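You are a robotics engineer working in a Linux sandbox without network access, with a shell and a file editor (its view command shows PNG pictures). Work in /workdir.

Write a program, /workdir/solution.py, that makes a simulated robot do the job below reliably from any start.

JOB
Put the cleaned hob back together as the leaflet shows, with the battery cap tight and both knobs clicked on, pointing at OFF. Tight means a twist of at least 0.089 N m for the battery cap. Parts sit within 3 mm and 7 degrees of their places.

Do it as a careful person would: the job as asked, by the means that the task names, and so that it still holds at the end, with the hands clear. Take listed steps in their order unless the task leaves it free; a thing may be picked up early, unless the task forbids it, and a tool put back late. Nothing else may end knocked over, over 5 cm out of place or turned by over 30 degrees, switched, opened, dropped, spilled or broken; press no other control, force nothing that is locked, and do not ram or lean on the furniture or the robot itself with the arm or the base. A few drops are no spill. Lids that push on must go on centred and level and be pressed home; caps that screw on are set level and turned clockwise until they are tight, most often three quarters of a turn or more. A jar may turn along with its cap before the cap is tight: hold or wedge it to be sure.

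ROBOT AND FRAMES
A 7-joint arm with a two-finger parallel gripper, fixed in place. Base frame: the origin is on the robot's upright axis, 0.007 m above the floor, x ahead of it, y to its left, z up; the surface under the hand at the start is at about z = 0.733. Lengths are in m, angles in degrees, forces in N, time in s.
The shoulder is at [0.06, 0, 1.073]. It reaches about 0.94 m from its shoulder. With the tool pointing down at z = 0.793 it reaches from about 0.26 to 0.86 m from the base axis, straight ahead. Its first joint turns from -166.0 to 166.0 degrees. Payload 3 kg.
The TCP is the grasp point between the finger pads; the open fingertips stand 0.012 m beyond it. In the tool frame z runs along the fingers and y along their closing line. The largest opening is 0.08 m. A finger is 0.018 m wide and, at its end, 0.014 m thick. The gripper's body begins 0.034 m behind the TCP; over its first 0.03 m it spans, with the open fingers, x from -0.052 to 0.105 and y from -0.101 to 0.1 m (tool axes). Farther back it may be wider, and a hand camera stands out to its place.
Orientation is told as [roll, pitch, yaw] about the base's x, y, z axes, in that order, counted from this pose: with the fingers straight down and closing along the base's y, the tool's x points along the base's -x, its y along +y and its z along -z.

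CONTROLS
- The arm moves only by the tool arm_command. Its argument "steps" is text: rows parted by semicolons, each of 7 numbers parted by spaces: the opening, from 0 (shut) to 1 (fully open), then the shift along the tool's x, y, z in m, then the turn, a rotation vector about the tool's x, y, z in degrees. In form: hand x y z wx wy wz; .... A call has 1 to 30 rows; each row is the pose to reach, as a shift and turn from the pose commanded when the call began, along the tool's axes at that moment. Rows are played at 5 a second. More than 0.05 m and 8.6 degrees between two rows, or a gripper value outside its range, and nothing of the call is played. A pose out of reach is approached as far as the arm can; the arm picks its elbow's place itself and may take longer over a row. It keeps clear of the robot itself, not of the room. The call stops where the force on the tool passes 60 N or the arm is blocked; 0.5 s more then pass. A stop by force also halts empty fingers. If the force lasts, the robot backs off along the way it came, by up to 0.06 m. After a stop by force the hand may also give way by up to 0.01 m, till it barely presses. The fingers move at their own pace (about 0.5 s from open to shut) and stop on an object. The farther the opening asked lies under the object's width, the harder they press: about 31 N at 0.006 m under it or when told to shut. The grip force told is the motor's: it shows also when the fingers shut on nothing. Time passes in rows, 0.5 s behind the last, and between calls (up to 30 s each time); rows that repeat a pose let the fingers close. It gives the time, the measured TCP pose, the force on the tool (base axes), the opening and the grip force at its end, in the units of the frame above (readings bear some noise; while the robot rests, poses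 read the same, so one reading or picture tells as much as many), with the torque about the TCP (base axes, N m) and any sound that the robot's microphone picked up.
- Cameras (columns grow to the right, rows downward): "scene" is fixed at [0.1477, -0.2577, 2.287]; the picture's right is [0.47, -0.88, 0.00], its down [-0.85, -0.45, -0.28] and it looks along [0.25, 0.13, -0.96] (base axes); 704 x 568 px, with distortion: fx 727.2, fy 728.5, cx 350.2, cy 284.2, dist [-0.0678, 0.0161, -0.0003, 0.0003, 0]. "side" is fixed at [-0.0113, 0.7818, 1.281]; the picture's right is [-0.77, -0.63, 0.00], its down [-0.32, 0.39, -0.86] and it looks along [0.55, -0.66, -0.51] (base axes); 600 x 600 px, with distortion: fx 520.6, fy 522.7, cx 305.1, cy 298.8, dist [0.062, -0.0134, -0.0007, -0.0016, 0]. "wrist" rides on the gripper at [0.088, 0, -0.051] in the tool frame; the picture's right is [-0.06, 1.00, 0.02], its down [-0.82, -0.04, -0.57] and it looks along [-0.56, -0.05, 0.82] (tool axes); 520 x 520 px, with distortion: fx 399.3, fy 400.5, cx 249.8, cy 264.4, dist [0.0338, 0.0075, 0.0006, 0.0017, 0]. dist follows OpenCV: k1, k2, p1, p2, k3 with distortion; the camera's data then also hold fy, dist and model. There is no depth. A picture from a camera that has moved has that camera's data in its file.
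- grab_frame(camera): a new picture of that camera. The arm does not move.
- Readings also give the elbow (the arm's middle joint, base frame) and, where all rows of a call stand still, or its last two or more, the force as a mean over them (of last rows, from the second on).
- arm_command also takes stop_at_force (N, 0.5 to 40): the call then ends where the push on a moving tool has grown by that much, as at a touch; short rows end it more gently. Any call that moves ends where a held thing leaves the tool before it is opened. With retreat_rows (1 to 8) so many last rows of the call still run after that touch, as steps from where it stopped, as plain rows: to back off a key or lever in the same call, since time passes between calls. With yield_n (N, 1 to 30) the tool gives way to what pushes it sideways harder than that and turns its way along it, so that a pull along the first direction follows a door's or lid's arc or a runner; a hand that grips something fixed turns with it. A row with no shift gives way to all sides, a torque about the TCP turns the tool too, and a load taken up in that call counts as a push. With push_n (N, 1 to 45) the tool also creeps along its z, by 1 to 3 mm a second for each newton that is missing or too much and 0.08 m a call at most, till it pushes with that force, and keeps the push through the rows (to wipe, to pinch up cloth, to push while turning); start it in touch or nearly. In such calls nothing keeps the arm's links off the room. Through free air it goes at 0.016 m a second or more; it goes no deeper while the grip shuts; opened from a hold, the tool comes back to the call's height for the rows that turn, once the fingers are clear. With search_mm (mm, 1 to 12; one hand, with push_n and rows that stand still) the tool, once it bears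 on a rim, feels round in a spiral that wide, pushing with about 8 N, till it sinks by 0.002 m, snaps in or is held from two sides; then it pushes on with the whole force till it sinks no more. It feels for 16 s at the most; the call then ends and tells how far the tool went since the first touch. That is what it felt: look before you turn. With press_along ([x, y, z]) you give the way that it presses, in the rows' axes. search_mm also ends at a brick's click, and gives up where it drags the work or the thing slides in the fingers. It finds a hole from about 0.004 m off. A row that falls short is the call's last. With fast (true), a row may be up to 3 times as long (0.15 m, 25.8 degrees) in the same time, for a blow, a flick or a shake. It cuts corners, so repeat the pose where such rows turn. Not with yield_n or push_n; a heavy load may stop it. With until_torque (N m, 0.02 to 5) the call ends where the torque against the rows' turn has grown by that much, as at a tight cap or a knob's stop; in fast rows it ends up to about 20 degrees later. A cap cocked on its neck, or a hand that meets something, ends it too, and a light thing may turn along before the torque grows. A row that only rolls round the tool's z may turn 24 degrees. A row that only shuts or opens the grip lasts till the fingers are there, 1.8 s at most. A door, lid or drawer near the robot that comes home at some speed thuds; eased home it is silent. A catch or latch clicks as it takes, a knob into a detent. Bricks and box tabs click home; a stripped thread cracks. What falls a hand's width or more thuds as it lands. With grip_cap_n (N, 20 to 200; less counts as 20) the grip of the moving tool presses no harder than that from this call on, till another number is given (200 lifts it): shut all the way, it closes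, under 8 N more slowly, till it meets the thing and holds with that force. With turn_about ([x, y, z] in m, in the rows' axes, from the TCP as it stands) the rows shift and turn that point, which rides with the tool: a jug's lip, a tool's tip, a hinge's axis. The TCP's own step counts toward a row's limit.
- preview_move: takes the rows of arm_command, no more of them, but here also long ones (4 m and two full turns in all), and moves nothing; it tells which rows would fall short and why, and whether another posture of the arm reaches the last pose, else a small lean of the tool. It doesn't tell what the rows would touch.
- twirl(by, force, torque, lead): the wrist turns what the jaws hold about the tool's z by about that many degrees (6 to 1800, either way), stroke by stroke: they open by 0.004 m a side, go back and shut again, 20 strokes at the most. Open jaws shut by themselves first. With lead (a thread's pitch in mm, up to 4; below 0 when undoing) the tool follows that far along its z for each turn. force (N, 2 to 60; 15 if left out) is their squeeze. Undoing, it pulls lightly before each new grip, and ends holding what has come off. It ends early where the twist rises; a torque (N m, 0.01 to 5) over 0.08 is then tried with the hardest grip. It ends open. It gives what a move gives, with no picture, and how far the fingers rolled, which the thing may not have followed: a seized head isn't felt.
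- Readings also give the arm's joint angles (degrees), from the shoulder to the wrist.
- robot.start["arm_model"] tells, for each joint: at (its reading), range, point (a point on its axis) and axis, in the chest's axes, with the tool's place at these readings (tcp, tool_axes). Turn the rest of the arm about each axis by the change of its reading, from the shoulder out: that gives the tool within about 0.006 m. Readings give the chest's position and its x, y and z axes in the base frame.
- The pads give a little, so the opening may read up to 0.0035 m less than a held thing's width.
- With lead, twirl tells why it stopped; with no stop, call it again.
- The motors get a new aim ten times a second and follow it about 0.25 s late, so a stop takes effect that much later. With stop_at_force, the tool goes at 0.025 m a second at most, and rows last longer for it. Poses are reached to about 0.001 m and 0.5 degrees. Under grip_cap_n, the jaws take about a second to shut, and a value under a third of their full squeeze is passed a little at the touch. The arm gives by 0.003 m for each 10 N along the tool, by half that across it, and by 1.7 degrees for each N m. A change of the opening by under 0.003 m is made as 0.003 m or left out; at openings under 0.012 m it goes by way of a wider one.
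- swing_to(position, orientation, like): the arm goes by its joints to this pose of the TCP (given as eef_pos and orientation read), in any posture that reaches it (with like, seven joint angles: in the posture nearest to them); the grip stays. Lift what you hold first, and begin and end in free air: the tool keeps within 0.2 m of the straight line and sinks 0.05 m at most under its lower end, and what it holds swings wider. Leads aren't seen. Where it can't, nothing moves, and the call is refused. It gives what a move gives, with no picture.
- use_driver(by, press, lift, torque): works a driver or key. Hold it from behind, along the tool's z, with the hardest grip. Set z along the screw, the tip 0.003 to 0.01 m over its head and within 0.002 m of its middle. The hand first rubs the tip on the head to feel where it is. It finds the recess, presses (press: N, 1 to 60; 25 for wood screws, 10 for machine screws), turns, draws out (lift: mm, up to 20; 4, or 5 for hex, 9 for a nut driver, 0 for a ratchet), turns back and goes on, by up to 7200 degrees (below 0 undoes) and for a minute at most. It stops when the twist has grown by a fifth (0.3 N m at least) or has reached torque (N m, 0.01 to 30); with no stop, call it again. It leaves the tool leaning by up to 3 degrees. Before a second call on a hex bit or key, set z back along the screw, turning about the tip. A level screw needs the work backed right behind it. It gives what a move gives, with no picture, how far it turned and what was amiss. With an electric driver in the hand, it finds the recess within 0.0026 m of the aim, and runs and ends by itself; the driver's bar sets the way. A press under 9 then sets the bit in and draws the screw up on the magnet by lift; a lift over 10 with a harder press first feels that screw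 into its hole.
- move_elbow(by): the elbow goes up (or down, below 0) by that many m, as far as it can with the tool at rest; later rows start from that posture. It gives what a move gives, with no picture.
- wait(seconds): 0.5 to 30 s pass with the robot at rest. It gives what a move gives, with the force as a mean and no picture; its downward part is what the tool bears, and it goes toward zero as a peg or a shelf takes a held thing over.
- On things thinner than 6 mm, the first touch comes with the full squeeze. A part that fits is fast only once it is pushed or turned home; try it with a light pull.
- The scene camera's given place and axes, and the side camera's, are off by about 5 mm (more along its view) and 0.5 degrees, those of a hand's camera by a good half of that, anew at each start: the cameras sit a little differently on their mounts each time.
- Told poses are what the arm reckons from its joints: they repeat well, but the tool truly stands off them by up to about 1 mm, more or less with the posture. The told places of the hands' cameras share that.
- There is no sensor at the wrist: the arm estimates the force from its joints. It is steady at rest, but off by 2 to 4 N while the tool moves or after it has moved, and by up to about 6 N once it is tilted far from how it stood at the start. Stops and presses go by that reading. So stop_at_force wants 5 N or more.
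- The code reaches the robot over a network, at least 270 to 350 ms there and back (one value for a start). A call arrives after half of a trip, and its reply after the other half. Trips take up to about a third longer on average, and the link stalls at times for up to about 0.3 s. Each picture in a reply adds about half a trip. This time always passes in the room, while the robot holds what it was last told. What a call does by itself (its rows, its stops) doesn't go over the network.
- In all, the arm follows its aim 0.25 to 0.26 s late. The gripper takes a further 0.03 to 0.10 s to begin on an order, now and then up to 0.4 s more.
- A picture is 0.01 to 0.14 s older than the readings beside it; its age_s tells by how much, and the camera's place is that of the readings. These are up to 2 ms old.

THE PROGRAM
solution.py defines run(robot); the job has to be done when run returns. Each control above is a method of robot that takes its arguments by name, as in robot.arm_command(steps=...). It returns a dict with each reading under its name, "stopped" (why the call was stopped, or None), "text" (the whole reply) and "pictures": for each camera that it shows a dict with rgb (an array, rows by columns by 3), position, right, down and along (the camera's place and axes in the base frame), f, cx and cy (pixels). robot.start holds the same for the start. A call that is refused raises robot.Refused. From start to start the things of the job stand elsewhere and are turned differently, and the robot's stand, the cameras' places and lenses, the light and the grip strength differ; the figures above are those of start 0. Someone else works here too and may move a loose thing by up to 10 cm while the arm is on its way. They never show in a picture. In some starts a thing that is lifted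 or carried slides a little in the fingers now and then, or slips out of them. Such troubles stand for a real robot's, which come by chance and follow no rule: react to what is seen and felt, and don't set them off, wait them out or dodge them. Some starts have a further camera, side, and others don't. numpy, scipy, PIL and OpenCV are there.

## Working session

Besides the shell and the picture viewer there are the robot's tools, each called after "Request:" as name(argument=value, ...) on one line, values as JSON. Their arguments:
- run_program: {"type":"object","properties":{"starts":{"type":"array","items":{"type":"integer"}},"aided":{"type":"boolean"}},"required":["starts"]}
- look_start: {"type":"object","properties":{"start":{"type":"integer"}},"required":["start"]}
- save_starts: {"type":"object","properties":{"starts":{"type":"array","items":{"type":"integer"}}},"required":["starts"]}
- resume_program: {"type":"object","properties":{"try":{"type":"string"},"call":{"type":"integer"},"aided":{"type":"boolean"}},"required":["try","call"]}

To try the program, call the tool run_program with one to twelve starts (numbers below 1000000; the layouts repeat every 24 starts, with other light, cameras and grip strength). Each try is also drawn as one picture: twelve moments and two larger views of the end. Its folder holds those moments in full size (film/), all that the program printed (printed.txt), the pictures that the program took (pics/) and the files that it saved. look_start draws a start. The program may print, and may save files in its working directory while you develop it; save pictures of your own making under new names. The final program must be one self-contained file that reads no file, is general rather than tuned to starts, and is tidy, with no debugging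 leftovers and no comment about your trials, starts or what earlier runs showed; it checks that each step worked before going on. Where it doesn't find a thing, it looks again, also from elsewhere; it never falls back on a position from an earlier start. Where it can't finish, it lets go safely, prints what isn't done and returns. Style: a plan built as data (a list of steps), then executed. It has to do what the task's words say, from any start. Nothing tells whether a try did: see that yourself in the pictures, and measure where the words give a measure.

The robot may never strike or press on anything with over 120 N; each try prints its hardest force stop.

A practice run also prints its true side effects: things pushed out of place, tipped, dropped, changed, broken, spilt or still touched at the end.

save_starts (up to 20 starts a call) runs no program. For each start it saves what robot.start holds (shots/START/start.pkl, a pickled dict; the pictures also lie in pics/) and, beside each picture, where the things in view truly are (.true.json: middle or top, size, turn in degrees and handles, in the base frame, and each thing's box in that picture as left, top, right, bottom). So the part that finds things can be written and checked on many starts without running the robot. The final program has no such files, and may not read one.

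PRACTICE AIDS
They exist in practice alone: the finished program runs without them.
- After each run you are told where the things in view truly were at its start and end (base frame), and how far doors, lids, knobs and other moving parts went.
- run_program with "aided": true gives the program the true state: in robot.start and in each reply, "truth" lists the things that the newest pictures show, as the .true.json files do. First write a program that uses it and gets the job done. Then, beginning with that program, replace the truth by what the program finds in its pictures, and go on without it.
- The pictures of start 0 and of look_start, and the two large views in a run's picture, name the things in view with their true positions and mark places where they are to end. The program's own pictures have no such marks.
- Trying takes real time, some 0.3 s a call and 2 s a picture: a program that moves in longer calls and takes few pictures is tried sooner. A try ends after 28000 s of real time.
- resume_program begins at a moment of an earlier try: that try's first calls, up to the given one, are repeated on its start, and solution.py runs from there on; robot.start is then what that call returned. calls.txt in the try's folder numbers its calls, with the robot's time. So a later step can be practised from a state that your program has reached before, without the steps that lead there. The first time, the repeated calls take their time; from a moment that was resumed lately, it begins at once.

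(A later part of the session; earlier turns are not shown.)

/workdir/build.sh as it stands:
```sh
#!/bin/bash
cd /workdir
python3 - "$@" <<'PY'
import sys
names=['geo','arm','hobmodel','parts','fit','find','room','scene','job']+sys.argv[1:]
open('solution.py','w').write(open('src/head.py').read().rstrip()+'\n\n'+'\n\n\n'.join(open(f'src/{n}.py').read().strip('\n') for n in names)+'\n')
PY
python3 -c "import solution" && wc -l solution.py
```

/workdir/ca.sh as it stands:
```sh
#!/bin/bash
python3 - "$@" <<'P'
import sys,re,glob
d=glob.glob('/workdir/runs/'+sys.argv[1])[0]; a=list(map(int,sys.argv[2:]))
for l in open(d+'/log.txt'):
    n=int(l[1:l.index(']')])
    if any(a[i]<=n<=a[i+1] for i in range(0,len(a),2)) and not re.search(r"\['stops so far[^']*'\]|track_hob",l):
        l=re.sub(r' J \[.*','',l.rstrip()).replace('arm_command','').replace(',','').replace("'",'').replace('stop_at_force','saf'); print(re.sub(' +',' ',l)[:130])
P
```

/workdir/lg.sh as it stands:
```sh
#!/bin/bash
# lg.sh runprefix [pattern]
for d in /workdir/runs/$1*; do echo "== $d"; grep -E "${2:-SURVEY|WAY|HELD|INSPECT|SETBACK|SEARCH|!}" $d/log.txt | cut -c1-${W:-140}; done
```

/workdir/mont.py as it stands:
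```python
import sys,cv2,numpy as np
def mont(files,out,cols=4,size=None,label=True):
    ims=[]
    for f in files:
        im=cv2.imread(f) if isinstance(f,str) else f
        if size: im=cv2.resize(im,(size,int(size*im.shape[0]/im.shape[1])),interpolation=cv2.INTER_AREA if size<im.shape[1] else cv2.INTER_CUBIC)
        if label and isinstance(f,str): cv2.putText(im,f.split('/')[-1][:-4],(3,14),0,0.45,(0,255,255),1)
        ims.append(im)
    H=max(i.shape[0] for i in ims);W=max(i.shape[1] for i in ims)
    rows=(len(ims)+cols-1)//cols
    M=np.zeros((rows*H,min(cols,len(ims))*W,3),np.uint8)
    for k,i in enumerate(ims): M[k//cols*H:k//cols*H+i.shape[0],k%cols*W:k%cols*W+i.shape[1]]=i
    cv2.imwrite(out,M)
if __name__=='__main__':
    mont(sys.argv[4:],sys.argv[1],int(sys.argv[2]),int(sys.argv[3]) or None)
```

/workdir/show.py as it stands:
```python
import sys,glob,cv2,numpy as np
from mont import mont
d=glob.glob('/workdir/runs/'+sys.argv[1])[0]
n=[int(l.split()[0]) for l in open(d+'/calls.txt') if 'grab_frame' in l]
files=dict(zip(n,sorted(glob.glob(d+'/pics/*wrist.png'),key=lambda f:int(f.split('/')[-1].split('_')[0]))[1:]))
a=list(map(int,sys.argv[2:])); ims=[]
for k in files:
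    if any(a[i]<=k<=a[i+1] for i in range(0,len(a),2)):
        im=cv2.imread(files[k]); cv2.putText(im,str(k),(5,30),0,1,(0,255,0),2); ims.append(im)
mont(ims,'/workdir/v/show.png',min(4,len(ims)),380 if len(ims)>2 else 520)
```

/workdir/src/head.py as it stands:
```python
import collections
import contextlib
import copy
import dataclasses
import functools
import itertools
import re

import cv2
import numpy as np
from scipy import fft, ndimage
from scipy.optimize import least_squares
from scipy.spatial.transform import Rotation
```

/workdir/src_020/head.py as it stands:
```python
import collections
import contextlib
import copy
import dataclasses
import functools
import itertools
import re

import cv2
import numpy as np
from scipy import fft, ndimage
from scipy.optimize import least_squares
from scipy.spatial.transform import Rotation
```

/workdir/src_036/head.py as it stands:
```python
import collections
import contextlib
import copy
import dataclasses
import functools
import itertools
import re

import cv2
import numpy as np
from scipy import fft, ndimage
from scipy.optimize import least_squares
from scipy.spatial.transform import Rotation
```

Request:
run_program(starts=[169,171,172,174,175,176,177,181,184,187])

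```text
start 169: the program crashed; ended at 748 s after 326 calls; force stops 0; side effects: hob battery on the floor; picture: runs/038_start169/film.png
truly, at the start (base frame, m): demonstration hob middle [0.436, 0.126, 0.793], turned -88.0 degrees; wide-holed drip bowl middle [0.552, 0.489, 0.751], turned -78.0 degrees; large burner head middle [0.736, 0.436, 0.753], turned 34.0 degrees; large flame ring middle [0.747, -0.208, 0.75], turned -12.0 degrees; large burner cap middle [0.73, -0.342, 0.751], turned -66.0 degrees; pan support middle [0.342, 0.459, 0.774], turned -84.0 degrees; narrow-holed drip bowl middle [0.615, -0.2, 0.751], turned -81.0 degrees; small burner head middle [0.483, 0.599, 0.753], turned 172.0 degrees; small flame ring middle [0.626, -0.37, 0.75], turned 128.0 degrees; small burner cap middle [0.696, 0.579, 0.751], turned 97.0 degrees; pan support middle [0.387, -0.246, 0.774], turned -81.0 degrees; spark battery middle [0.48, -0.389, 0.769], turned 16.0 degrees; gas knob middle [0.364, 0.633, 0.757], turned 97.0 degrees; gas knob middle [0.829, -0.237, 0.757], turned -129.0 degrees; battery cap middle [0.597, 0.673, 0.756], turned -137.0 degrees
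truly, at the end (base frame, m): demonstration hob middle [0.436, 0.126, 0.793], turned -88.0 degrees; wide-holed drip bowl middle [0.473, 0.235, 0.822], turned 4.0 degrees; large burner head middle [0.472, 0.235, 0.831], turned -88.0 degrees; large flame ring middle [0.473, 0.235, 0.841], turned 18.0 degrees; large burner cap middle [0.473, 0.235, 0.849], turned -4.0 degrees; pan support middle [0.342, 0.459, 0.774], turned -84.0 degrees; narrow-holed drip bowl middle [0.481, 0.022, 0.822], turned -55.0 degrees; small burner head middle [0.481, 0.02, 0.831], turned -87.0 degrees; small flame ring middle [0.482, 0.02, 0.841], turned 160.0 degrees; small burner cap middle [0.482, 0.02, 0.849], turned -66.0 degrees; pan support middle [0.387, -0.246, 0.774], turned -81.0 degrees; spark battery middle [0.907, 0.31, 0.011], turned -164.0 degrees; gas knob middle [0.364, 0.633, 0.757], turned 97.0 degrees; gas knob middle [0.829, -0.237, 0.757], turned -129.0 degrees; battery cap middle [0.597, 0.673, 0.756], turned -137.0 degrees; soda crystals box middle [0.911, 0.459, 0.807], turned -52.0 degrees
Setback: dropped on purpose: left the tool battery.
Traceback (most recent call last):
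  File "solution.py", line 1795, in run
    undone = list(itertools.dropwhile(lambda step: carry_out(fitter, step), PLAN))
  File "solution.py", line 1795, in <lambda>
    undone = list(itertools.dropwhile(lambda step: carry_out(fitter, step), PLAN))
                                                   ~~~~~~~~~^^^^^^^^^^^^^^
  File "solution.py", line 1784, in carry_out
    if getattr(fitter, step.action)(step, attempt):
       ~~~~~~~~~~~~~~~~~~~~~~~~~~~~^^^^^^^^^^^^^^^
  File "solution.py", line 1836, in g
    r = f(self, *a, **k)
  File "solution.py", line 1676, in seat
    self.carry(part, way)
    ~~~~~~~~~~^^^^^^^^^^^
  File "solution.py", line 1836, in g
    r = f(self, *a, **k)
  File "solution.py", line 1562, in carry
    self.fetch(part, way)
    ~~~~~~~~~~^^^^^^^^^^^
  File "solution.py", line 1552, in fetch
    place = self.scene.hob @ way.place
            ~~~~~~~~~~~~~~~^~~~~~~~~~~
  File "solution.py", line 57, in __matmul__
    return Pose(self.p + self.R @ other.p, self.R @ other.R)
                                  ^^^^^^^
AttributeError: 'NoneType' object has no attribute 'p'

start 171: the program ran to its end; ended at 2035 s after 851 calls; force stops 0; side effects: none; picture: runs/038_start171/film.png
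truly, at the start (base frame, m): demonstration hob middle [0.415, 0.095, 0.794], turned -85.0 degrees; wide-holed drip bowl middle [0.62, -0.272, 0.756], turned -78.0 degrees; large burner head middle [0.567, 0.534, 0.758], turned -55.0 degrees; large flame ring middle [0.557, -0.383, 0.755], turned 108.0 degrees; large burner cap middle [0.743, 0.427, 0.756], turned -148.0 degrees; pan support middle [0.37, 0.416, 0.777], turned -95.0 degrees; narrow-holed drip bowl middle [0.588, 0.406, 0.756], turned 63.0 degrees; small burner head middle [0.432, 0.586, 0.758], turned -78.0 degrees; small flame ring middle [0.666, 0.239, 0.755], turned -75.0 degrees; small burner cap middle [0.757, -0.337, 0.756], turned -15.0 degrees; pan support middle [0.397, -0.29, 0.777], turned -71.0 degrees; spark battery middle [0.422, -0.436, 0.773], turned -95.0 degrees; gas knob middle [0.672, -0.09, 0.761], turned 146.0 degrees; gas knob middle [0.244, 0.509, 0.761], turned 53.0 degrees; battery cap middle [0.624, -0.509, 0.76], turned -17.0 degrees
truly, at the end (base frame, m): demonstration hob middle [0.415, 0.095, 0.794], turned -85.0 degrees; wide-holed drip bowl middle [0.444, 0.195, 0.821], turned -31.0 degrees; large burner head middle [0.443, 0.195, 0.829], turned -85.0 degrees; large flame ring middle [0.444, 0.196, 0.838], turned -128.0 degrees; large burner cap middle [0.445, 0.196, 0.845], turned -83.0 degrees; pan support middle [0.444, 0.195, 0.842], turned -85.0 degrees; narrow-holed drip bowl middle [0.461, 0.001, 0.821], turned 25.0 degrees; small burner head middle [0.46, 0.001, 0.829], turned -85.0 degrees; small flame ring middle [0.461, 0.002, 0.838], turned -115.0 degrees; small burner cap middle [0.461, 0.001, 0.845], turned 5.0 degrees; pan support middle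 [0.461, 0.001, 0.842], turned 5.0 degrees; spark battery middle [0.316, 0.086, 0.81], turned -175.0 degrees; gas knob middle [0.324, -0.011, 0.828], turned -84.0 degrees; gas knob middle [0.306, 0.183, 0.828], turned -88.0 degrees; battery cap middle [0.315, 0.086, 0.827], turned 42.0 degrees
Setback: dropped on purpose: left the tool battery.
Setback: dropped on purpose: left the tool battery cap.
Setback: dropped on purpose: left the tool knob.
Setback: dropped on purpose: left the tool knob.
Setback: dropped on purpose: left the tool pan support.
The hob is back together.

start 172: the program ran to its end; ended at 1925 s after 789 calls; force stops 0; side effects: none; picture: runs/038_start172/film.png
truly, at the start (base frame, m): demonstration hob middle [0.45, 0.089, 0.776], turned -88.0 degrees; wide-holed drip bowl middle [0.581, 0.46, 0.738], turned 78.0 degrees; large burner head middle [0.63, 0.629, 0.74], turned 9.0 degrees; large flame ring middle [0.741, 0.403, 0.737], turned 109.0 degrees; large burner cap middle [0.639, -0.061, 0.738], turned 68.0 degrees; pan support middle [0.385, 0.422, 0.759], turned -106.0 degrees; narrow-holed drip bowl middle [0.736, -0.226, 0.738], turned -96.0 degrees; small burner head middle [0.709, 0.583, 0.74], turned 122.0 degrees; small flame ring middle [0.65, 0.118, 0.737], turned -169.0 degrees; small burner cap middle [0.62, -0.32, 0.738], turned 168.0 degrees; pan support middle [0.441, -0.333, 0.759], turned -159.0 degrees; spark battery middle [0.482, -0.448, 0.755], turned 34.0 degrees; gas knob middle [0.376, 0.607, 0.743], turned -72.0 degrees; gas knob middle [0.675, -0.415, 0.743], turned 76.0 degrees; battery cap middle [0.488, 0.584, 0.742], turned 27.0 degrees
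truly, at the end (base frame, m): demonstration hob middle [0.449, 0.089, 0.776], turned -88.0 degrees; wide-holed drip bowl middle [0.484, 0.188, 0.803], turned 67.0 degrees; large burner head middle [0.482, 0.188, 0.811], turned -88.0 degrees; large flame ring middle [0.483, 0.189, 0.821], turned -41.0 degrees; large burner cap middle [0.483, 0.189, 0.828], turned 115.0 degrees; pan support middle [0.483, 0.189, 0.824], turned -88.0 degrees; narrow-holed drip bowl middle [0.49, -0.008, 0.803], turned -61.0 degrees; small burner head middle [0.49, -0.008, 0.811], turned -90.0 degrees; small flame ring middle [0.491, -0.008, 0.821], turned 13.0 degrees; small burner cap middle [0.491, -0.008, 0.828], turned -160.0 degrees; pan support middle [0.491, -0.009, 0.824], turned -178.0 degrees; spark battery middle [0.348, 0.085, 0.792], turned 157.0 degrees; gas knob middle [0.344, 0.183, 0.811], turned -90.0 degrees; gas knob middle [0.352, -0.013, 0.811], turned -86.0 degrees; battery cap middle [0.348, 0.085, 0.81], turned -105.0 degrees
Setback: the large flame ring is no longer where it was.
Setback: dropped on purpose: left the tool battery.
Setback: dropped on purpose: left the tool battery cap.
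Setback: the arm stopped: stopped in row 3: the held thing left the tool; the commanded pose is now the measured one.
Setback: dropped on purpose: left the tool knob.
The hob is back together.

start 174: the program crashed; ended at 2574 s after 1067 calls; force stops 0; side effects: hob knob small on the floor; picture: runs/038_start174/film.png
truly, at the start (base frame, m): demonstration hob middle [0.407, 0.091, 0.782], turned -84.0 degrees; wide-holed drip bowl middle [0.586, -0.24, 0.742], turned -75.0 degrees; large burner head middle [0.654, 0.571, 0.745], turned 116.0 degrees; large flame ring middle [0.646, -0.375, 0.741], turned 112.0 degrees; large burner cap middle [0.8, 0.43, 0.743], turned -102.0 degrees; pan support middle [0.365, 0.457, 0.764], turned -88.0 degrees; narrow-holed drip bowl middle [0.551, 0.465, 0.742], turned -93.0 degrees; small burner head middle [0.762, -0.264, 0.745], turned -174.0 degrees; small flame ring middle [0.648, -0.016, 0.741], turned 165.0 degrees; small burner cap middle [0.722, 0.539, 0.743], turned -25.0 degrees; pan support middle [0.413, -0.263, 0.764], turned 180.0 degrees; spark battery middle [0.424, -0.441, 0.76], turned -28.0 degrees; gas knob middle [0.439, 0.601, 0.748], turned 141.0 degrees; gas knob middle [0.514, -0.378, 0.748], turned 74.0 degrees; battery cap middle [0.503, 0.642, 0.747], turned 50.0 degrees
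truly, at the end (base frame, m): demonstration hob middle [0.4, 0.094, 0.782], turned -84.0 degrees; wide-holed drip bowl middle [0.429, 0.2, 0.81], turned -24.0 degrees; large burner head middle [0.428, 0.199, 0.818], turned -84.0 degrees; large flame ring middle [0.429, 0.199, 0.828], turned 134.0 degrees; large burner cap middle [0.429, 0.199, 0.836], turned -141.0 degrees; pan support middle [0.365, 0.457, 0.764], turned -88.0 degrees; narrow-holed drip bowl middle [0.451, -0.003, 0.81], turned -127.0 degrees; small burner head middle [0.45, -0.003, 0.818], turned -87.0 degrees; small flame ring middle [0.452, -0.002, 0.828], turned 37.0 degrees; small burner cap middle [0.451, -0.003, 0.836], turned 161.0 degrees; pan support middle [0.413, -0.263, 0.764], turned 180.0 degrees; spark battery middle [0.296, 0.083, 0.798], turned -167.0 degrees; gas knob middle [0.285, 0.184, 0.818], turned -86.0 degrees; gas knob middle [0.677, -0.37, 0.007], turned -53.0 degrees; battery cap middle [0.296, 0.082, 0.817], turned 83.0 degrees; hob leaflet middle [0.853, 0.067, 0.86], turned -82.0 degrees
ack: the arm stopped: stopped in row 8: the held thing left the tool; the commanded pose is now the measured one.
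Setback: the arm stopped: stopped in row 16: the held thing left the tool; the commanded pose is now the measured one.
Setback: the arm stopped: out of reach.
Setback: the fingers met something beside the large burner head.
Setback: dropped on purpose: left the tool small burner head.
Setback: the arm stopped: stopped in row 8: the held thing left the tool; the commanded pose is now the measured one.
Setback: the arm stopped: stopped in row 4: the held thing left the tool; the commanded pose is now the measured one.
Setback: the arm stopped: stopped in row 4: the held thing left the tool; the commanded pose is now the measured one.
Setback: the arm stopped: stopped in row 4: the held thing left the tool; the commanded pose is now the measured one.
Setback: dropped on purpose: left the tool battery.
Setback: dropped on purpose: left the tool battery cap.
Setback: dropped on purpose: left the tool knob.
Setback: the hob has moved.
Setback: the knob has shifted.
Setback: dropped on purpose: left the tool knob.
Traceback (most recent call last):
  File "solution.py", line 1795, in run
    undone = list(itertools.dropwhile(lambda step: carry_out(fitter, step), PLAN))
  File "solution.py", line 1795, in <lambda>
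    undone = list(itertools.dropwhile(lambda step: carry_out(fitter, step), PLAN))
                                                   ~~~~~~~~~^^^^^^^^^^^^^^
  File "solution.py", line 1784, in carry_out
    if getattr(fitter, step.action)(step, attempt):
       ~~~~~~~~~~~~~~~~~~~~~~~~~~~~^^^^^^^^^^^^^^^
  File "solution.py", line 1836, in g
    r = f(self, *a, **k)
  File "solution.py", line 1676, in seat
    self.carry(part, way)
    ~~~~~~~~~~^^^^^^^^^^^
  File "solution.py", line 1836, in g
    r = f(self, *a, **k)
  File "solution.py", line 1562, in carry
    self.fetch(part, way)
    ~~~~~~~~~~^^^^^^^^^^^
  File "solution.py", line 1552, in fetch
    place = self.scene.hob @ way.place
            ~~~~~~~~~~~~~~~^~~~~~~~~~~
  File "solution.py", line 57, in __matmul__
    return Pose(self.p + self.R @ other.p, self.R @ other.R)
                                  ^^^^^^^
AttributeError: 'NoneType' object has no attribute 'p'

start 175: the program ran to its end; ended at 2617 s after 1046 calls; force stops 0; side effects: none; picture: runs/038_start175/film.png
truly, at the start (base frame, m): demonstration hob middle [0.431, 0.036, 0.784], turned -89.0 degrees; wide-holed drip bowl middle [0.637, 0.346, 0.746], turned -173.0 degrees; large burner head middle [0.65, 0.116, 0.748], turned 93.0 degrees; large flame ring middle [0.625, 0.478, 0.745], turned -158.0 degrees; large burner cap middle [0.717, -0.153, 0.746], turned -84.0 degrees; pan support middle [0.35, 0.384, 0.767], turned -84.0 degrees; narrow-holed drip bowl middle [0.659, -0.35, 0.746], turned -97.0 degrees; small burner head middle [0.706, -0.498, 0.748], turned 42.0 degrees; small flame ring middle [0.463, 0.499, 0.745], turned 33.0 degrees; small burner cap middle [0.787, 0.386, 0.746], turned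 100.0 degrees; pan support middle [0.429, -0.298, 0.767], turned -85.0 degrees; spark battery middle [0.445, -0.525, 0.762], turned -155.0 degrees; gas knob middle [0.358, 0.522, 0.751], turned -109.0 degrees; gas knob middle [0.529, -0.477, 0.751], turned 135.0 degrees; battery cap middle [0.859, -0.34, 0.75], turned -115.0 degrees
truly, at the end (base frame, m): demonstration hob middle [0.43, 0.037, 0.784], turned -89.0 degrees; wide-holed drip bowl middle [0.467, 0.135, 0.811], turned 153.0 degrees; large burner head middle [0.465, 0.136, 0.819], turned -89.0 degrees; large flame ring middle [0.466, 0.136, 0.829], turned -71.0 degrees; large burner cap middle [0.466, 0.136, 0.836], turned -53.0 degrees; pan support middle [0.467, 0.137, 0.832], turned -89.0 degrees; narrow-holed drip bowl middle [0.469, -0.06, 0.811], turned -87.0 degrees; small burner head middle [0.469, -0.06, 0.819], turned -89.0 degrees; small flame ring middle [0.469, -0.059, 0.829], turned -27.0 degrees; small burner cap middle [0.469, -0.059, 0.836], turned -79.0 degrees; pan support middle [0.47, -0.061, 0.832], turned -89.0 degrees; spark battery middle [0.329, 0.035, 0.8], turned 48.0 degrees; gas knob middle [0.328, 0.134, 0.818], turned -90.0 degrees; gas knob middle [0.331, -0.063, 0.818], turned -88.0 degrees; battery cap middle [0.329, 0.035, 0.818], turned -84.0 degrees
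Setback: the arm stopped: stopped in row 14: the held thing left the tool; the commanded pose is now the measured one.
Setback: the arm stopped: stopped in row 5: the held thing left the tool; the commanded pose is now the measured one.
Setback: dropped on purpose: left the tool battery.
Setback: the arm stopped: stopped in row 19: the held thing left the tool; the commanded pose is now the measured one.
Setback: the arm stopped: stopped in row 14: the held thing left the tool; the commanded pose is now the measured one.
Setback: dropped on purpose: left the tool battery cap.
Setback: dropped on purpose: left the tool knob.
Setback: the fingers met something beside the knob.
Setback: dropped on purpose: left the tool knob.
The hob is back together.

start 176: the program ran to its end; ended at 1759 s after 727 calls; force stops 1, the hardest at 86 N; side effects: none; picture: runs/038_start176/film.png
truly, at the start (base frame, m): demonstration hob middle [0.45, -0.033, 0.778], turned -101.0 degrees; wide-holed drip bowl middle [0.636, 0.307, 0.738], turned 156.0 degrees; large burner head middle [0.655, 0.002, 0.74], turned 27.0 degrees; large flame ring middle [0.86, 0.225, 0.737], turned 65.0 degrees; large burner cap middle [0.698, -0.163, 0.738], turned -88.0 degrees; pan support middle [0.425, 0.33, 0.76], turned 86.0 degrees; narrow-holed drip bowl middle [0.669, -0.486, 0.738], turned -88.0 degrees; small burner head middle [0.683, -0.339, 0.74], turned -180.0 degrees; small flame ring middle [0.697, 0.414, 0.737], turned 96.0 degrees; small burner cap middle [0.594, -0.639, 0.738], turned -78.0 degrees; pan support middle [0.355, -0.394, 0.76], turned -96.0 degrees; spark battery middle [0.293, -0.576, 0.756], turned -28.0 degrees; gas knob middle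 [0.362, -0.546, 0.744], turned 93.0 degrees; gas knob middle [0.618, 0.502, 0.744], turned -85.0 degrees; battery cap middle [0.493, 0.514, 0.743], turned -68.0 degrees
truly, at the end (base frame, m): demonstration hob middle [0.449, -0.033, 0.778], turned -101.0 degrees; wide-holed drip bowl middle [0.508, 0.06, 0.806], turned 125.0 degrees; large burner head middle [0.506, 0.061, 0.814], turned -101.0 degrees; large flame ring middle [0.507, 0.06, 0.824], turned -50.0 degrees; large burner cap middle [0.506, 0.06, 0.832], turned -55.0 degrees; pan support middle [0.508, 0.06, 0.828], turned 79.0 degrees; narrow-holed drip bowl middle [0.47, -0.14, 0.806], turned -68.0 degrees; small burner head middle [0.469, -0.14, 0.814], turned -101.0 degrees; small flame ring middle [0.47, -0.14, 0.824], turned 41.0 degrees; small burner cap middle [0.47, -0.14, 0.832], turned -164.0 degrees; pan support middle [0.469, -0.141, 0.828], turned -101.0 degrees; spark battery middle [0.346, -0.013, 0.794], turned -136.0 degrees; gas knob middle [0.327, -0.114, 0.814], turned -99.0 degrees; gas knob middle [0.365, 0.087, 0.814], turned -102.0 degrees; battery cap middle [0.346, -0.013, 0.813], turned -70.0 degrees
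Setback: the large burner cap is no longer where it was.
Setback: dropped on purpose: left the tool battery.
Setback: dropped on purpose: left the tool knob.
Setback: dropped on purpose: left the tool pan support.
The hob is back together.

start 177: the program ran to its end; ended at 2068 s after 841 calls; force stops 1, the hardest at 69 N; side effects: none; picture: runs/038_start177/film.png
truly, at the start (base frame, m): demonstration hob middle [0.421, -0.035, 0.792], turned -104.0 degrees; wide-holed drip bowl middle [0.594, 0.326, 0.751], turned -173.0 degrees; large burner head middle [0.64, -0.229, 0.753], turned -25.0 degrees; large flame ring middle [0.725, 0.38, 0.75], turned -154.0 degrees; large burner cap middle [0.712, -0.457, 0.751], turned -66.0 degrees; pan support middle [0.375, 0.316, 0.773], turned -97.0 degrees; narrow-holed drip bowl middle [0.551, -0.409, 0.751], turned -79.0 degrees; small burner head middle [0.724, -0.366, 0.753], turned -172.0 degrees; small flame ring middle [0.586, 0.547, 0.75], turned 120.0 degrees; small burner cap middle [0.769, 0.257, 0.751], turned 67.0 degrees; pan support middle [0.338, -0.362, 0.773], turned -101.0 degrees; spark battery middle [0.296, -0.486, 0.769], turned -132.0 degrees; gas knob middle [0.543, -0.542, 0.757], turned 179.0 degrees; gas knob middle [0.478, 0.473, 0.757], turned -177.0 degrees; battery cap middle [0.383, 0.491, 0.756], turned -61.0 degrees
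truly, at the end (base frame, m): demonstration hob middle [0.422, -0.037, 0.792], turned -105.0 degrees; wide-holed drip bowl middle [0.671, -0.04, 0.751], turned 136.0 degrees; large burner head middle [0.486, 0.053, 0.829], turned -103.0 degrees; large flame ring middle [0.53, -0.012, 0.819], turned 156.0 degrees; large burner cap middle [0.53, -0.013, 0.827], turned -9.0 degrees; pan support middle [0.487, 0.054, 0.843], turned -105.0 degrees; narrow-holed drip bowl middle [0.434, -0.148, 0.82], turned -80.0 degrees; small burner head middle [0.435, -0.147, 0.829], turned -104.0 degrees; small flame ring middle [0.435, -0.146, 0.839], turned 88.0 degrees; small burner cap middle [0.436, -0.146, 0.846], turned 23.0 degrees; pan support middle [0.435, -0.148, 0.842], turned -105.0 degrees; spark battery middle [0.319, -0.009, 0.808], turned -173.0 degrees; gas knob middle [0.292, -0.111, 0.828], turned -104.0 degrees; gas knob middle [0.345, 0.091, 0.828], turned -105.0 degrees; battery cap middle [0.319, -0.01, 0.827], turned -74.0 degrees
Setback: the arm stopped: stopped in row 13: the held thing left the tool; the commanded pose is now the measured one.
Setback: the arm stopped: stopped in row 3: the held thing left the tool; the commanded pose is now the measured one.
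Setback: dropped on purpose: left the tool battery.
Setback: the arm stopped: stopped in row 12: the held thing left the tool; the commanded pose is now the measured one.
Setback: the battery is no longer where it was.
Setback: dropped on purpose: left the tool knob.
Setback: dropped on purpose: left the tool knob.
Setback: dropped on purpose: left the tool pan support.
The hob is back together.

start 181: the program ran to its end; ended at 1676 s after 702 calls; force stops 0; side effects: none; picture: runs/038_start181/film.png
truly, at the start (base frame, m): demonstration hob middle [0.529, 0.058, 0.791], turned -94.0 degrees; wide-holed drip bowl middle [0.658, -0.285, 0.75], turned -95.0 degrees; large burner head middle [0.712, -0.427, 0.752], turned 89.0 degrees; large flame ring middle [0.506, 0.554, 0.749], turned -103.0 degrees; large burner cap middle [0.758, 0.487, 0.75], turned -20.0 degrees; pan support middle [0.458, 0.405, 0.772], turned -80.0 degrees; narrow-holed drip bowl middle [0.644, 0.373, 0.75], turned -91.0 degrees; small burner head middle [0.777, 0.164, 0.752], turned -34.0 degrees; small flame ring middle [0.664, 0.603, 0.749], turned -48.0 degrees; small burner cap middle [0.801, -0.047, 0.75], turned -104.0 degrees; pan support middle [0.464, -0.325, 0.772], turned -178.0 degrees; spark battery middle [0.646, -0.409, 0.768], turned -20.0 degrees; gas knob middle [0.418, 0.537, 0.756], turned -135.0 degrees; gas knob middle [0.91, -0.26, 0.756], turned -72.0 degrees; battery cap middle [0.555, -0.48, 0.755], turned -63.0 degrees
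truly, at the end (base frame, m): demonstration hob middle [0.533, 0.057, 0.791], turned -95.0 degrees; wide-holed drip bowl middle [0.581, 0.158, 0.819], turned -92.0 degrees; large burner head middle [0.58, 0.157, 0.828], turned -95.0 degrees; large flame ring middle [0.58, 0.157, 0.838], turned -167.0 degrees; large burner cap middle [0.58, 0.156, 0.845], turned -160.0 degrees; pan support middle [0.581, 0.158, 0.841], turned -94.0 degrees; narrow-holed drip bowl middle [0.563, -0.05, 0.819], turned 133.0 degrees; small burner head middle [0.563, -0.051, 0.828], turned -94.0 degrees; small flame ring middle [0.563, -0.051, 0.838], turned 127.0 degrees; small burner cap middle [0.563, -0.05, 0.845], turned -107.0 degrees; pan support middle [0.565, -0.051, 0.841], turned 176.0 degrees; spark battery middle [0.426, 0.064, 0.807], turned 36.0 degrees; gas knob middle [0.434, 0.169, 0.827], turned -95.0 degrees; gas knob middle [0.418, -0.039, 0.827], turned -95.0 degrees; battery cap middle [0.426, 0.065, 0.826], turned 81.0 degrees
Setback: dropped on purpose: left the tool battery.
Setback: dropped on purpose: left the tool battery cap.
The hob is back together.

start 184: the program crashed; ended at 1795 s after 682 calls; force stops 0; side effects: none; picture: runs/038_start184/film.png
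truly, at the start (base frame, m): demonstration hob middle [0.488, 0.022, 0.793], turned -100.0 degrees; wide-holed drip bowl middle [0.679, 0.377, 0.753], turned -87.0 degrees; large burner head middle [0.628, -0.434, 0.755], turned 6.0 degrees; large flame ring middle [0.753, 0.073, 0.752], turned -38.0 degrees; large burner cap middle [0.759, 0.541, 0.753], turned -2.0 degrees; pan support middle [0.48, 0.421, 0.774], turned -93.0 degrees; narrow-holed drip bowl middle [0.73, -0.254, 0.753], turned -76.0 degrees; small burner head middle [0.754, -0.507, 0.755], turned 94.0 degrees; small flame ring middle [0.729, -0.075, 0.752], turned -85.0 degrees; small burner cap middle [0.814, 0.231, 0.753], turned -92.0 degrees; pan support middle [0.436, -0.331, 0.774], turned -73.0 degrees; spark battery middle [0.393, -0.504, 0.77], turned 70.0 degrees; gas knob middle [0.506, 0.565, 0.758], turned -24.0 degrees; gas knob middle [0.607, 0.477, 0.758], turned -91.0 degrees; battery cap middle [0.554, -0.288, 0.758], turned -159.0 degrees
truly, at the end (base frame, m): demonstration hob middle [0.488, 0.021, 0.793], turned -100.0 degrees; wide-holed drip bowl middle [0.544, 0.114, 0.82], turned -48.0 degrees; large burner head middle [0.543, 0.114, 0.828], turned -100.0 degrees; large flame ring middle [0.544, 0.114, 0.838], turned -64.0 degrees; large burner cap middle [0.544, 0.115, 0.845], turned -163.0 degrees; pan support middle [0.48, 0.421, 0.774], turned -93.0 degrees; narrow-holed drip bowl middle [0.507, -0.085, 0.82], turned -53.0 degrees; small burner head middle [0.507, -0.085, 0.828], turned -100.0 degrees; small flame ring middle [0.507, -0.084, 0.838], turned -111.0 degrees; small burner cap middle [0.507, -0.085, 0.845], turned -128.0 degrees; pan support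 middle [0.436, -0.331, 0.774], turned -73.0 degrees; spark battery middle [0.386, 0.039, 0.809], turned 134.0 degrees; gas knob middle [0.451, -0.007, 0.832], turned -133.0 degrees; gas knob middle [0.403, 0.139, 0.828], turned -101.0 degrees; battery cap middle [0.386, 0.04, 0.827], turned -116.0 degrees; hob leaflet middle [0.956, -0.101, 0.876], turned -95.0 degrees
Setback: dropped on purpose: left the tool small burner head.
Setback: dropped on purpose: left the tool small burner cap.
Setback: dropped on purpose: left the tool battery cap.
Setback: dropped on purpose: left the tool knob.
Traceback (most recent call last):
  File "solution.py", line 1795, in run
    undone = list(itertools.dropwhile(lambda step: carry_out(fitter, step), PLAN))
  File "solution.py", line 1795, in <lambda>
    undone = list(itertools.dropwhile(lambda step: carry_out(fitter, step), PLAN))
                                                   ~~~~~~~~~^^^^^^^^^^^^^^
  File "solution.py", line 1784, in carry_out
    if getattr(fitter, step.action)(step, attempt):
       ~~~~~~~~~~~~~~~~~~~~~~~~~~~~^^^^^^^^^^^^^^^
  File "solution.py", line 1836, in g
    r = f(self, *a, **k)
  File "solution.py", line 1676, in seat
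    self.carry(part, way)
    ~~~~~~~~~~^^^^^^^^^^^
  File "solution.py", line 1836, in g
    r = f(self, *a, **k)
  File "solution.py", line 1562, in carry
    self.fetch(part, way)
    ~~~~~~~~~~^^^^^^^^^^^
  File "solution.py", line 1552, in fetch
    place = self.scene.hob @ way.place
            ~~~~~~~~~~~~~~~^~~~~~~~~~~
  File "solution.py", line 57, in __matmul__
    return Pose(self.p + self.R @ other.p, self.R @ other.R)
                                  ^^^^^^^
AttributeError: 'NoneType' object has no attribute 'p'

start 187: the program ran to its end; ended at 1017 s after 466 calls; force stops 0; side effects: none; picture: runs/038_start187/film.png
truly, at the start (base frame, m): demonstration hob middle [0.342, 0.323, 0.783], turned -47.0 degrees; wide-holed drip bowl middle [0.4, 0.798, 0.743], turned -40.0 degrees; large burner head middle [0.497, 0.501, 0.746], turned -8.0 degrees; large flame ring middle [0.887, 0.155, 0.742], turned -166.0 degrees; large burner cap middle [0.248, 0.717, 0.744], turned -29.0 degrees; pan support middle [0.07, 0.53, 0.765], turned -57.0 degrees; narrow-holed drip bowl middle [0.64, 0.111, 0.743], turned -170.0 degrees; small burner head middle [0.827, 0.043, 0.746], turned -72.0 degrees; small flame ring middle [0.649, 0.357, 0.742], turned 170.0 degrees; small burner cap middle [0.578, 0.355, 0.744], turned -48.0 degrees; pan support middle [0.5, 0.002, 0.765], turned -52.0 degrees; spark battery middle [0.516, -0.143, 0.761], turned 65.0 degrees; gas knob middle [0.757, 0.019, 0.749], turned -144.0 degrees; gas knob middle [0.122, 0.715, 0.749], turned 176.0 degrees; battery cap middle [-0.03, 0.611, 0.748], turned 4.0 degrees
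truly, at the end (base frame, m): demonstration hob middle [0.342, 0.323, 0.783], turned -47.0 degrees; wide-holed drip bowl middle [0.303, 0.423, 0.81], turned -73.0 degrees; large burner head middle [0.302, 0.422, 0.818], turned -48.0 degrees; large flame ring middle [0.302, 0.423, 0.828], turned 46.0 degrees; large burner cap middle [0.303, 0.423, 0.835], turned 118.0 degrees; pan support middle [0.07, 0.53, 0.765], turned -57.0 degrees; narrow-holed drip bowl middle [0.439, 0.275, 0.81], turned -134.0 degrees; small burner head middle [0.437, 0.275, 0.818], turned -51.0 degrees; small flame ring middle [0.437, 0.274, 0.828], turned -139.0 degrees; small burner cap middle [0.438, 0.275, 0.84], turned 89.0 degrees; pan support middle [0.5, 0.002, 0.765], turned -52.0 degrees; spark battery middle [0.266, 0.254, 0.799], turned 93.0 degrees; gas knob middle [0.757, 0.019, 0.749], turned -144.0 degrees; gas knob middle [0.122, 0.715, 0.749], turned 176.0 degrees; battery cap middle [0.385, 0.13, 0.818], turned 13.0 degrees
Setback: dropped on purpose: left the tool narrow-holed drip bowl.
Setback: the arm stopped: stopped in row 6: the held thing left the tool; the commanded pose is now the measured one.
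Setback: dropped on purpose: left the tool large burner cap.
Setback: dropped on purpose: left the tool small burner cap.
Setback: dropped on purpose: left the tool battery cap.
Setback: swing_to was refused: it found no way there; nothing moved.
Setback: swing_to was refused: it found no way there; nothing moved.
Setback: swing_to was refused: it found no way there; nothing moved.
Setback: swing_to was refused: it found no way there; nothing moved.
Setback: swing_to was refused: it found no way there; nothing moved.
Setback: swing_to was refused: it found no way there; nothing moved.
Setback: swing_to was refused: it found no way there; nothing moved.
Setback: swing_to was refused: it found no way there; nothing moved.
Setback: swing_to was refused: it found no way there; nothing moved.
Setback: swing_to was refused: it found no way there; nothing moved.
Not done: seat the battery cap, tighten the battery cap, seat the knob, press the knob, seat the knob, press the knob, seat the pan support, seat the pan support
```

```bash
cd /workdir; W=150 ./lg.sh 038_start177 "TOPPLE|WAY|SEARCH|SETBACK|INSPECT|MAKEROOM|passe" | sed 's/cpu [0-9.]*//; s/  */ /g' | cut -c1-130 | grep -v -E "knob|battery" | head -50
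```

```text
== /workdir/runs/038_start177
[53] WAY wide-holed drip bowl [594.1 325.9 743.9] cost 0 width 4 lean 14>14 twist 62->45 slack 67 [-105. 40. 0.] 
[76] INSPECT wide-holed drip bowl True [1.2 0.9 0. ] [-0.1 0.1 -0.1]
[76] WAY narrow-holed drip bowl [ 551.2 -408.4 743.9] cost 0 width 4 lean 14>14 twist 58->44 slack 58 [105. 40. 0.] 
[99] INSPECT narrow-holed drip bowl True [-1. 0.3 0.3] [-0. -0.5 -0. ]
[99] WAY large burner head [ 639.8 -228.3 743.9] cost 67 width 48 lean 10>10 twist 51->-57 slack 154 [-105. 40. 5.5] 
[122] INSPECT large burner head True [-0.3 -0.3 0.4] [0.1 0.5 0.3]
[122] WAY small burner head [ 724.2 -366.5 743.9] cost 7 width 61 lean 10>10 twist -14->47 slack 70 [105. 40. 5.5] 
[146] INSPECT small burner head True [-1. 0.1 0. ] [0.2 0.3 0.4]
[146] WAY large flame ring [724.7 380.5 743.9] cost 9 width 59 lean 10>10 twist 70->33 slack 21 [-105.2 39.8 20. ] 
[158] SETBACK in carry the arm stopped: stopped in row 13: the held thing left the tool; the commanded pose is now the measured on
[172] SEARCH search_near large flame ring [([611.0, 308.0, 744.0], 0)] 
[172] WAY large flame ring [611. 308.2 743.9] cost 9 width 59 lean 10>10 twist 48->13 slack 186 [-105.2 39.8 20. ] 
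[194] INSPECT large flame ring True [-1. 0.5 0.2] [-0.2 0.4 -0. ]
[194] WAY small flame ring [585.6 547.1 743.9] cost 9 width 43 lean 10>10 twist 49->42 slack 17 [104.3 40.1 20. ] 
[207] SETBACK in carry the arm stopped: stopped in row 3: the held thing left the tool; the commanded pose is now the measured one
[221] SEARCH search_near small flame ring [([709.0, 141.0, 744.0], 0)] 
[221] WAY small flame ring [709.2 141.3 743.9] cost 10 width 43 lean 10>10 twist -37->17 slack 157 [104.3 40.1 20. ] 
[244] INSPECT small flame ring True [-1.7 1. 0.2] [ 0.5 0.5 -0.1]
[244] WAY large burner cap [ 711.8 -456.3 743.9] cost 6 width 59 lean 10>10 twist 45->48 slack 26 [-105. 40. 30.] 
[267] INSPECT large burner cap True [-1.2 0.3 -0.4] [-0.1 0.8 -0.1]
[267] WAY small burner cap [769. 256.9 743.9] cost 6 width 43 lean 10>10 twist 45->42 slack 20 [105. 40. 30.] 
[290] INSPECT small burner cap True [-1.8 0.9 -0.3] [-0.1 -0. 0. ]
[332] SETBACK in carry the arm stopped: stopped in row 12: the held thing left the tool; the commanded pose is now the measured on
[517] ! ['stopped in row 17: the force on the tool passed its limit at 69 N (the'] 
[766] WAY pan support [375.1 315.7 743.9] cost 0 width 6 lean 0>0 twist 35->63 slack 182 [-105. 40. 0.] 
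[779] TOPPLE pan support 9 20 0 [-400.9 29.8 106.6]
[781] SETBACK in carry dropped on purpose: left the tool pan support
[795] SEARCH search_near pan support [([338.0, -362.0, 744.0], 0), ([546.0, 302.0, 744.0], 0)] 
[795] WAY pan support [545.8 302.5 743.9] cost 0 width 6 lean 0>0 twist 52->73 slack 251 [-105. 40. 0.] 
[817] INSPECT pan support True [-0.1 -0. 0.8] [ 0.3 -0.2 0.1]
[817] WAY pan support [ 338.1 -361.9 743.9] cost 0 width 6 lean 0>0 twist 45->8 slack 131 [105. 40. 0.] 
[840] INSPECT pan support True [0.1 0.2 0.2] [-0.2 0. -0.1]
```

```bash
cd /workdir && W=150 ./lg.sh 038_start187 "TOPPLE|WAY|SEARCH|SETBACK|INSPECT|MAKEROOM|askew" | sed 's/cpu [0-9.]*//; s/  */ /g' | cut -c1-130 | tail -32; tail -22 runs/038_start187/log.txt | grep " \. " | cut -c1-200 | tail -5
```

```text
[327] WAY small burner cap [475.9 282.6 811.2] cost 46 width 43 lean 9>20 twist -30->67 slack 244 [105. 40. 30.] 
[350] INSPECT small burner cap True [0.3 0.4 0.5] [ 2.1 -0.5 0.1]
[350] WAY battery [ 516.6 -143.5 737.1] cost 6 width 14 lean 10>10 twist 87->47 slack 186 [ 0. -108. -12.] 
[375] INSPECT battery True [0.2 0.2 0.3] [ 0.4 -0.4 -0. ]
[375] WAY battery cap [-30.3 610.9 737.1] cost 23 width 30 lean 20>20 twist 17->47 slack 109 [ 0. -108. 4.6] 
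[388] TOPPLE battery cap 2 42 34 [-476.8 -71.5 60.7]
[390] SETBACK in carry dropped on purpose: left the tool battery cap
[404] askew 4 [-30.8 621.3 803.7] (array([-24.9, 623.9, 759.3]), 180, np.float64(0.97))
[404] SEARCH search_near battery cap [([-25.0, 624.0, 759.0], 180)] 
[404] WAY battery cap [-24.9 623.9 759.3] cost 130 width 30 lean 40>28 twist 47->95 slack 57 [ 178.4 -102.8 22.6] 
[406] SETBACK in pinch swing_to was refused: it found no way there; nothing moved
[408] WAY battery cap [-24.9 623.9 759.3] cost 139 width 30 lean 40>28 twist -13->95 slack 19 [ 178.4 -102.7 22.6] 
[409] SETBACK in pinch swing_to was refused: it found no way there; nothing moved
[411] WAY battery cap [-24.9 623.9 759.3] cost 160 width 30 lean 40>28 twist 47->95 slack 57 [ 178.4 -102.8 22.6] 
[412] SETBACK in pinch swing_to was refused: it found no way there; nothing moved
[414] WAY battery cap [-24.9 623.9 759.3] cost 169 width 30 lean 40>28 twist -13->95 slack 19 [ 178.4 -102.7 22.6] 
[415] SETBACK in pinch swing_to was refused: it found no way there; nothing moved
[417] WAY battery cap [-24.9 623.9 759.3] cost 190 width 30 lean 40>28 twist 47->95 slack 57 [ 178.4 -102.8 22.6] 
[418] SETBACK in pinch swing_to was refused: it found no way there; nothing moved
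[420] WAY battery cap [-24.9 623.9 759.3] cost 199 width 30 lean 40>28 twist -13->95 slack 19 [ 178.4 -102.7 22.6] 
[421] SETBACK in pinch swing_to was refused: it found no way there; nothing moved
[423] WAY battery cap [-24.9 623.9 759.3] cost 220 width 30 lean 40>28 twist 47->95 slack 57 [ 178.4 -102.8 22.6] 
[424] SETBACK in pinch swing_to was refused: it found no way there; nothing moved
[426] WAY battery cap [-24.9 623.9 759.3] cost 229 width 30 lean 40>28 twist -13->95 slack 19 [ 178.4 -102.7 22.6] 
[427] SETBACK in pinch swing_to was refused: it found no way there; nothing moved
[429] WAY battery cap [-24.9 623.9 759.3] cost 250 width 30 lean 40>28 twist 47->95 slack 57 [ 178.4 -102.8 22.6] 
[430] SETBACK in pinch swing_to was refused: it found no way there; nothing moved
[432] WAY battery cap [-24.9 623.9 759.3] cost 259 width 30 lean 40>28 twist -13->95 slack 19 [ 178.4 -102.7 22.6] 
[433] SETBACK in pinch swing_to was refused: it found no way there; nothing moved
[435] WAY battery cap [-24.9 623.9 759.3] cost 276 width 30 lean 30>38 twist 107->80 slack 180 [ 177.3 -105.4 22.6] 
[465] askew 4 [382.6 130.5 803.7] (array([387.9, 118.8, 817.7]), 90, np.float64(0.89))
[465] SEARCH search_near battery cap [([388.0, 119.0, 818.0], 90)] 
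[458]    . arm_command  993.3 [0.36, 0.1705, 0.9664] [-0.1, 12.0, -68.0] F [0.0, 1.7, 0.3] M 0.3 o 0.08 J [18, -27, 8, 163, 22, 46, 78]
[460]    . arm_command  998.1 [0.3429, 0.1073, 0.9664] [0.0, 11.6, 22.1] F [0.8, 0.8, -0.6] M 0.13 o 0.08 J [26, -29, -6, 162, -4, 58, 2]
[462]    . arm_command  1002.8 [0.4063, 0.0908, 0.9665] [0.0, 11.7, 112.1] F [-3.0, -1.8, -2.9] M 0.25 o 0.08 J [35, -25, -17, 160, -26, 46, -74]
[464]    . arm_command  1007.5 [0.4222, 0.1542, 0.9659] [0.1, 11.8, -157.8] F [0.1, -3.0, 0.4] M 0.17 o 0.08 J [57, -26, -38, 161, -31, 31, -157]
[466]    . arm_command  1017.0 [0.4217, 0.1537, 1.1103] [0.1, 0.1, -158.0] F [-0.8, -0.5, -1.8] M 0.09 o 0.08 J [61, -35, -33, 141, -20, 70, -162]
```

```bash
cd /workdir && W=150 ./lg.sh 038_start177 "TOPPLE|WAY|SEARCH|SETBACK|INSPECT|MAKEROOM|passe|CLEAR" | sed 's/cpu [0-9.]*//; s/  */ /g' | cut -c1-130 | sed -n 21,50p; ./ca.sh 038_start177 510 524; python3 show.py 038_start177 500 530
```

```text
[267] INSPECT large burner cap True [-1.2 0.3 -0.4] [-0.1 0.8 -0.1]
[267] WAY small burner cap [769. 256.9 743.9] cost 6 width 43 lean 10>10 twist 45->42 slack 20 [105. 40. 30.] 
[290] INSPECT small burner cap True [-1.8 0.9 -0.3] [-0.1 -0. 0. ]
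[290] WAY battery [ 295.6 -485.1 743.9] cost 10 width 14 lean 15>15 twist -1->13 slack 207 [ 0. -108. -12.] 
[304] TOPPLE battery 33 44 31 [ 5.3 87.3 92.3]
[306] SETBACK in carry dropped on purpose: left the tool battery
[320] SEARCH search_near battery [([478.0, -26.0, 820.0], 90)] 
[320] WAY battery [477.8 -25.5 820.2] cost 179 width 14 lean 30>60 twist 20->85 slack 249 [ 168. -100. 0.] 
[332] SETBACK in carry the arm stopped: stopped in row 12: the held thing left the tool; the commanded pose is now the measured on
[346] SEARCH search_near battery [] 
[358] SEARCH search_seat battery [] 
[407] SEARCH search_near battery [] 
[417] SEARCH search_near battery [([467.0, -77.0, 820.0], 89)] 
[417] SEARCH search_all battery [([467.0, -77.0, 820.0], 89)] 
[417] WAY battery [467.5 -77.2 820.1] cost 100 width 14 lean 30>59 twist 48->85 slack 222 [ 168. -100. 0.] 
[458] SEARCH search_near battery [([282.0, -233.0, 813.0], 90)] 
[458] WAY none battery [ 282. -233. 813.1] 90
[458] CLEARING [623.2 364.9 743.9] 0.15482893786369525
[458] WAY battery [ 282. -233. 813.1] cost 112 width 49 lean 15>15 twist 120->27 slack 24 [-449.3 69.5 -62.8] 
[475] SEARCH search_near battery [([284.0, -172.0, 813.0], 0)] 
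[475] SETBACK in pinch the battery is no longer where it was
[477] WAY battery [ 284.4 -172.2 813.3] cost 10 width 14 lean 15>15 twist 48->-17 slack 27 [ 0. -108. -12.] 
[500] INSPECT battery True [-0.2 -0.6 -0.2] [-0.5 -0.5 -0. ]
[500] WAY battery cap [382.8 491. 743.9] cost 20 width 30 lean 15>15 twist 43->28 slack 170 [ 0. -108. 4.6] 
[517] ! ['stopped in row 17: the force on the tool passed its limit at 69 N (the'] 
[524] INSPECT battery cap True [-0.1 -0. 0.5] [ 0.3 0.5 -0.2]
[618] INSPECT battery cap True [-0.1 -0.1 -0.3] [-0.3 0.3 0.1]
[618] WAY knob [477.5 472.9 743.9] cost 5 width 33 lean 5>5 twist -47->58 slack 156 [-105. -108. 3.3] 
[631] TOPPLE knob 18 25 23 [-198.7 -35.3 66.9]
[633] SETBACK in carry dropped on purpose: left the tool knob
[510] . {saf: 7} 1282.2 [0.3828 0.4913 0.7593] [0.1 14.8 100.0] F [-0.6 -2.4 1.7] M 0.03 o 0.0398
[511] . 1283.7 [0.3828 0.4913 0.7593] [0.1 14.8 100.0] F [-0.4 -2.3 1.8] M 0.03 o 0.0296
[512] . 1285.1 [0.383 0.4912 0.7798] [0.1 14.8 100.0] F [0.6 -3.4 0.3] M -0.02 o 0.0296
[513] . 1291.1 [0.3826 0.0582 0.8644] [0.1 13.0 40.8] F [0.2 -2.1 0.6] M -0.15 o 0.0296
[514] . 1293.2 [0.319 -0.0098 0.8855] [0.3 14.7 25.5] F [-0.2 -0.2 2.8] M -0.01 o 0.0296
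[515] fit follow 1 search 0 d [-0. -0.2 -0.4] [0. 0. 0.] sup 0.98/0.98 n 45
[515] fit follow 1 search 45 d [ 0. -0.2 -0.4] [0. 0. 0.] sup 0.98/0.98 n 45
[515] fit follow 1 search 45 d [-0.4 -0.2 -0.4] [-0. -2.5 -0. ] sup 0.95/0.95 n 44
[515] HELD battery cap [-0. -0.2 -0.4] [0. 0. 0.]
[516] . 1295.7 [0.3198 -0.0101 0.8506] [-0.1 14.5 25.0] F [-0.8 -2.3 2.5] M -0.17 o 0.0296
[517] . {saf: 7} 1300.1 [0.3192 -0.0099 0.8344] [0.3 14.6 25.1] F [-1.3 -1.2 8.0] M -0.06 o 0.0296
[517] ! [stopped in row 17: the force on the tool passed its limit at 69 N (the]
[518] . 1301.5 [0.3191 -0.0099 0.8344] [0.3 14.6 25.1] F [-1.1 -2.4 1.9] M 0.02 o 0.0355
[519] . 1303.4 [0.3189 -0.0099 0.8593] [0.3 14.6 25.1] F [-0.8 -2.7 -0.2] M -0.16 o 0.0355
[520] . 1304.6 [0.3196 -0.0095 0.9244] [0.2 14.4 25.1] F [-0.9 -1.5 0.9] M 0.1 o 0.0355
[521] . 1306.3 [0.3196 -0.0096 0.9243] [0.3 14.6 25.1] F [-0.7 -1.6 1.0] M 0.13 o 0.0801
[523] . 1310.9 [0.3677 -0.0329 0.9129] [0.2 0.1 100.1] F [-2.0 -1.5 3.6] M 0.02 o 0.0801
[524] fit measure 2 search 20 d [-0.4 0.2 0.2] [ 0.4 -0.4 0. ] sup 0.99/0.98 n 188
[524] INSPECT battery cap True [-0.1 -0. 0.5] [ 0.3 0.5 -0.2]
```

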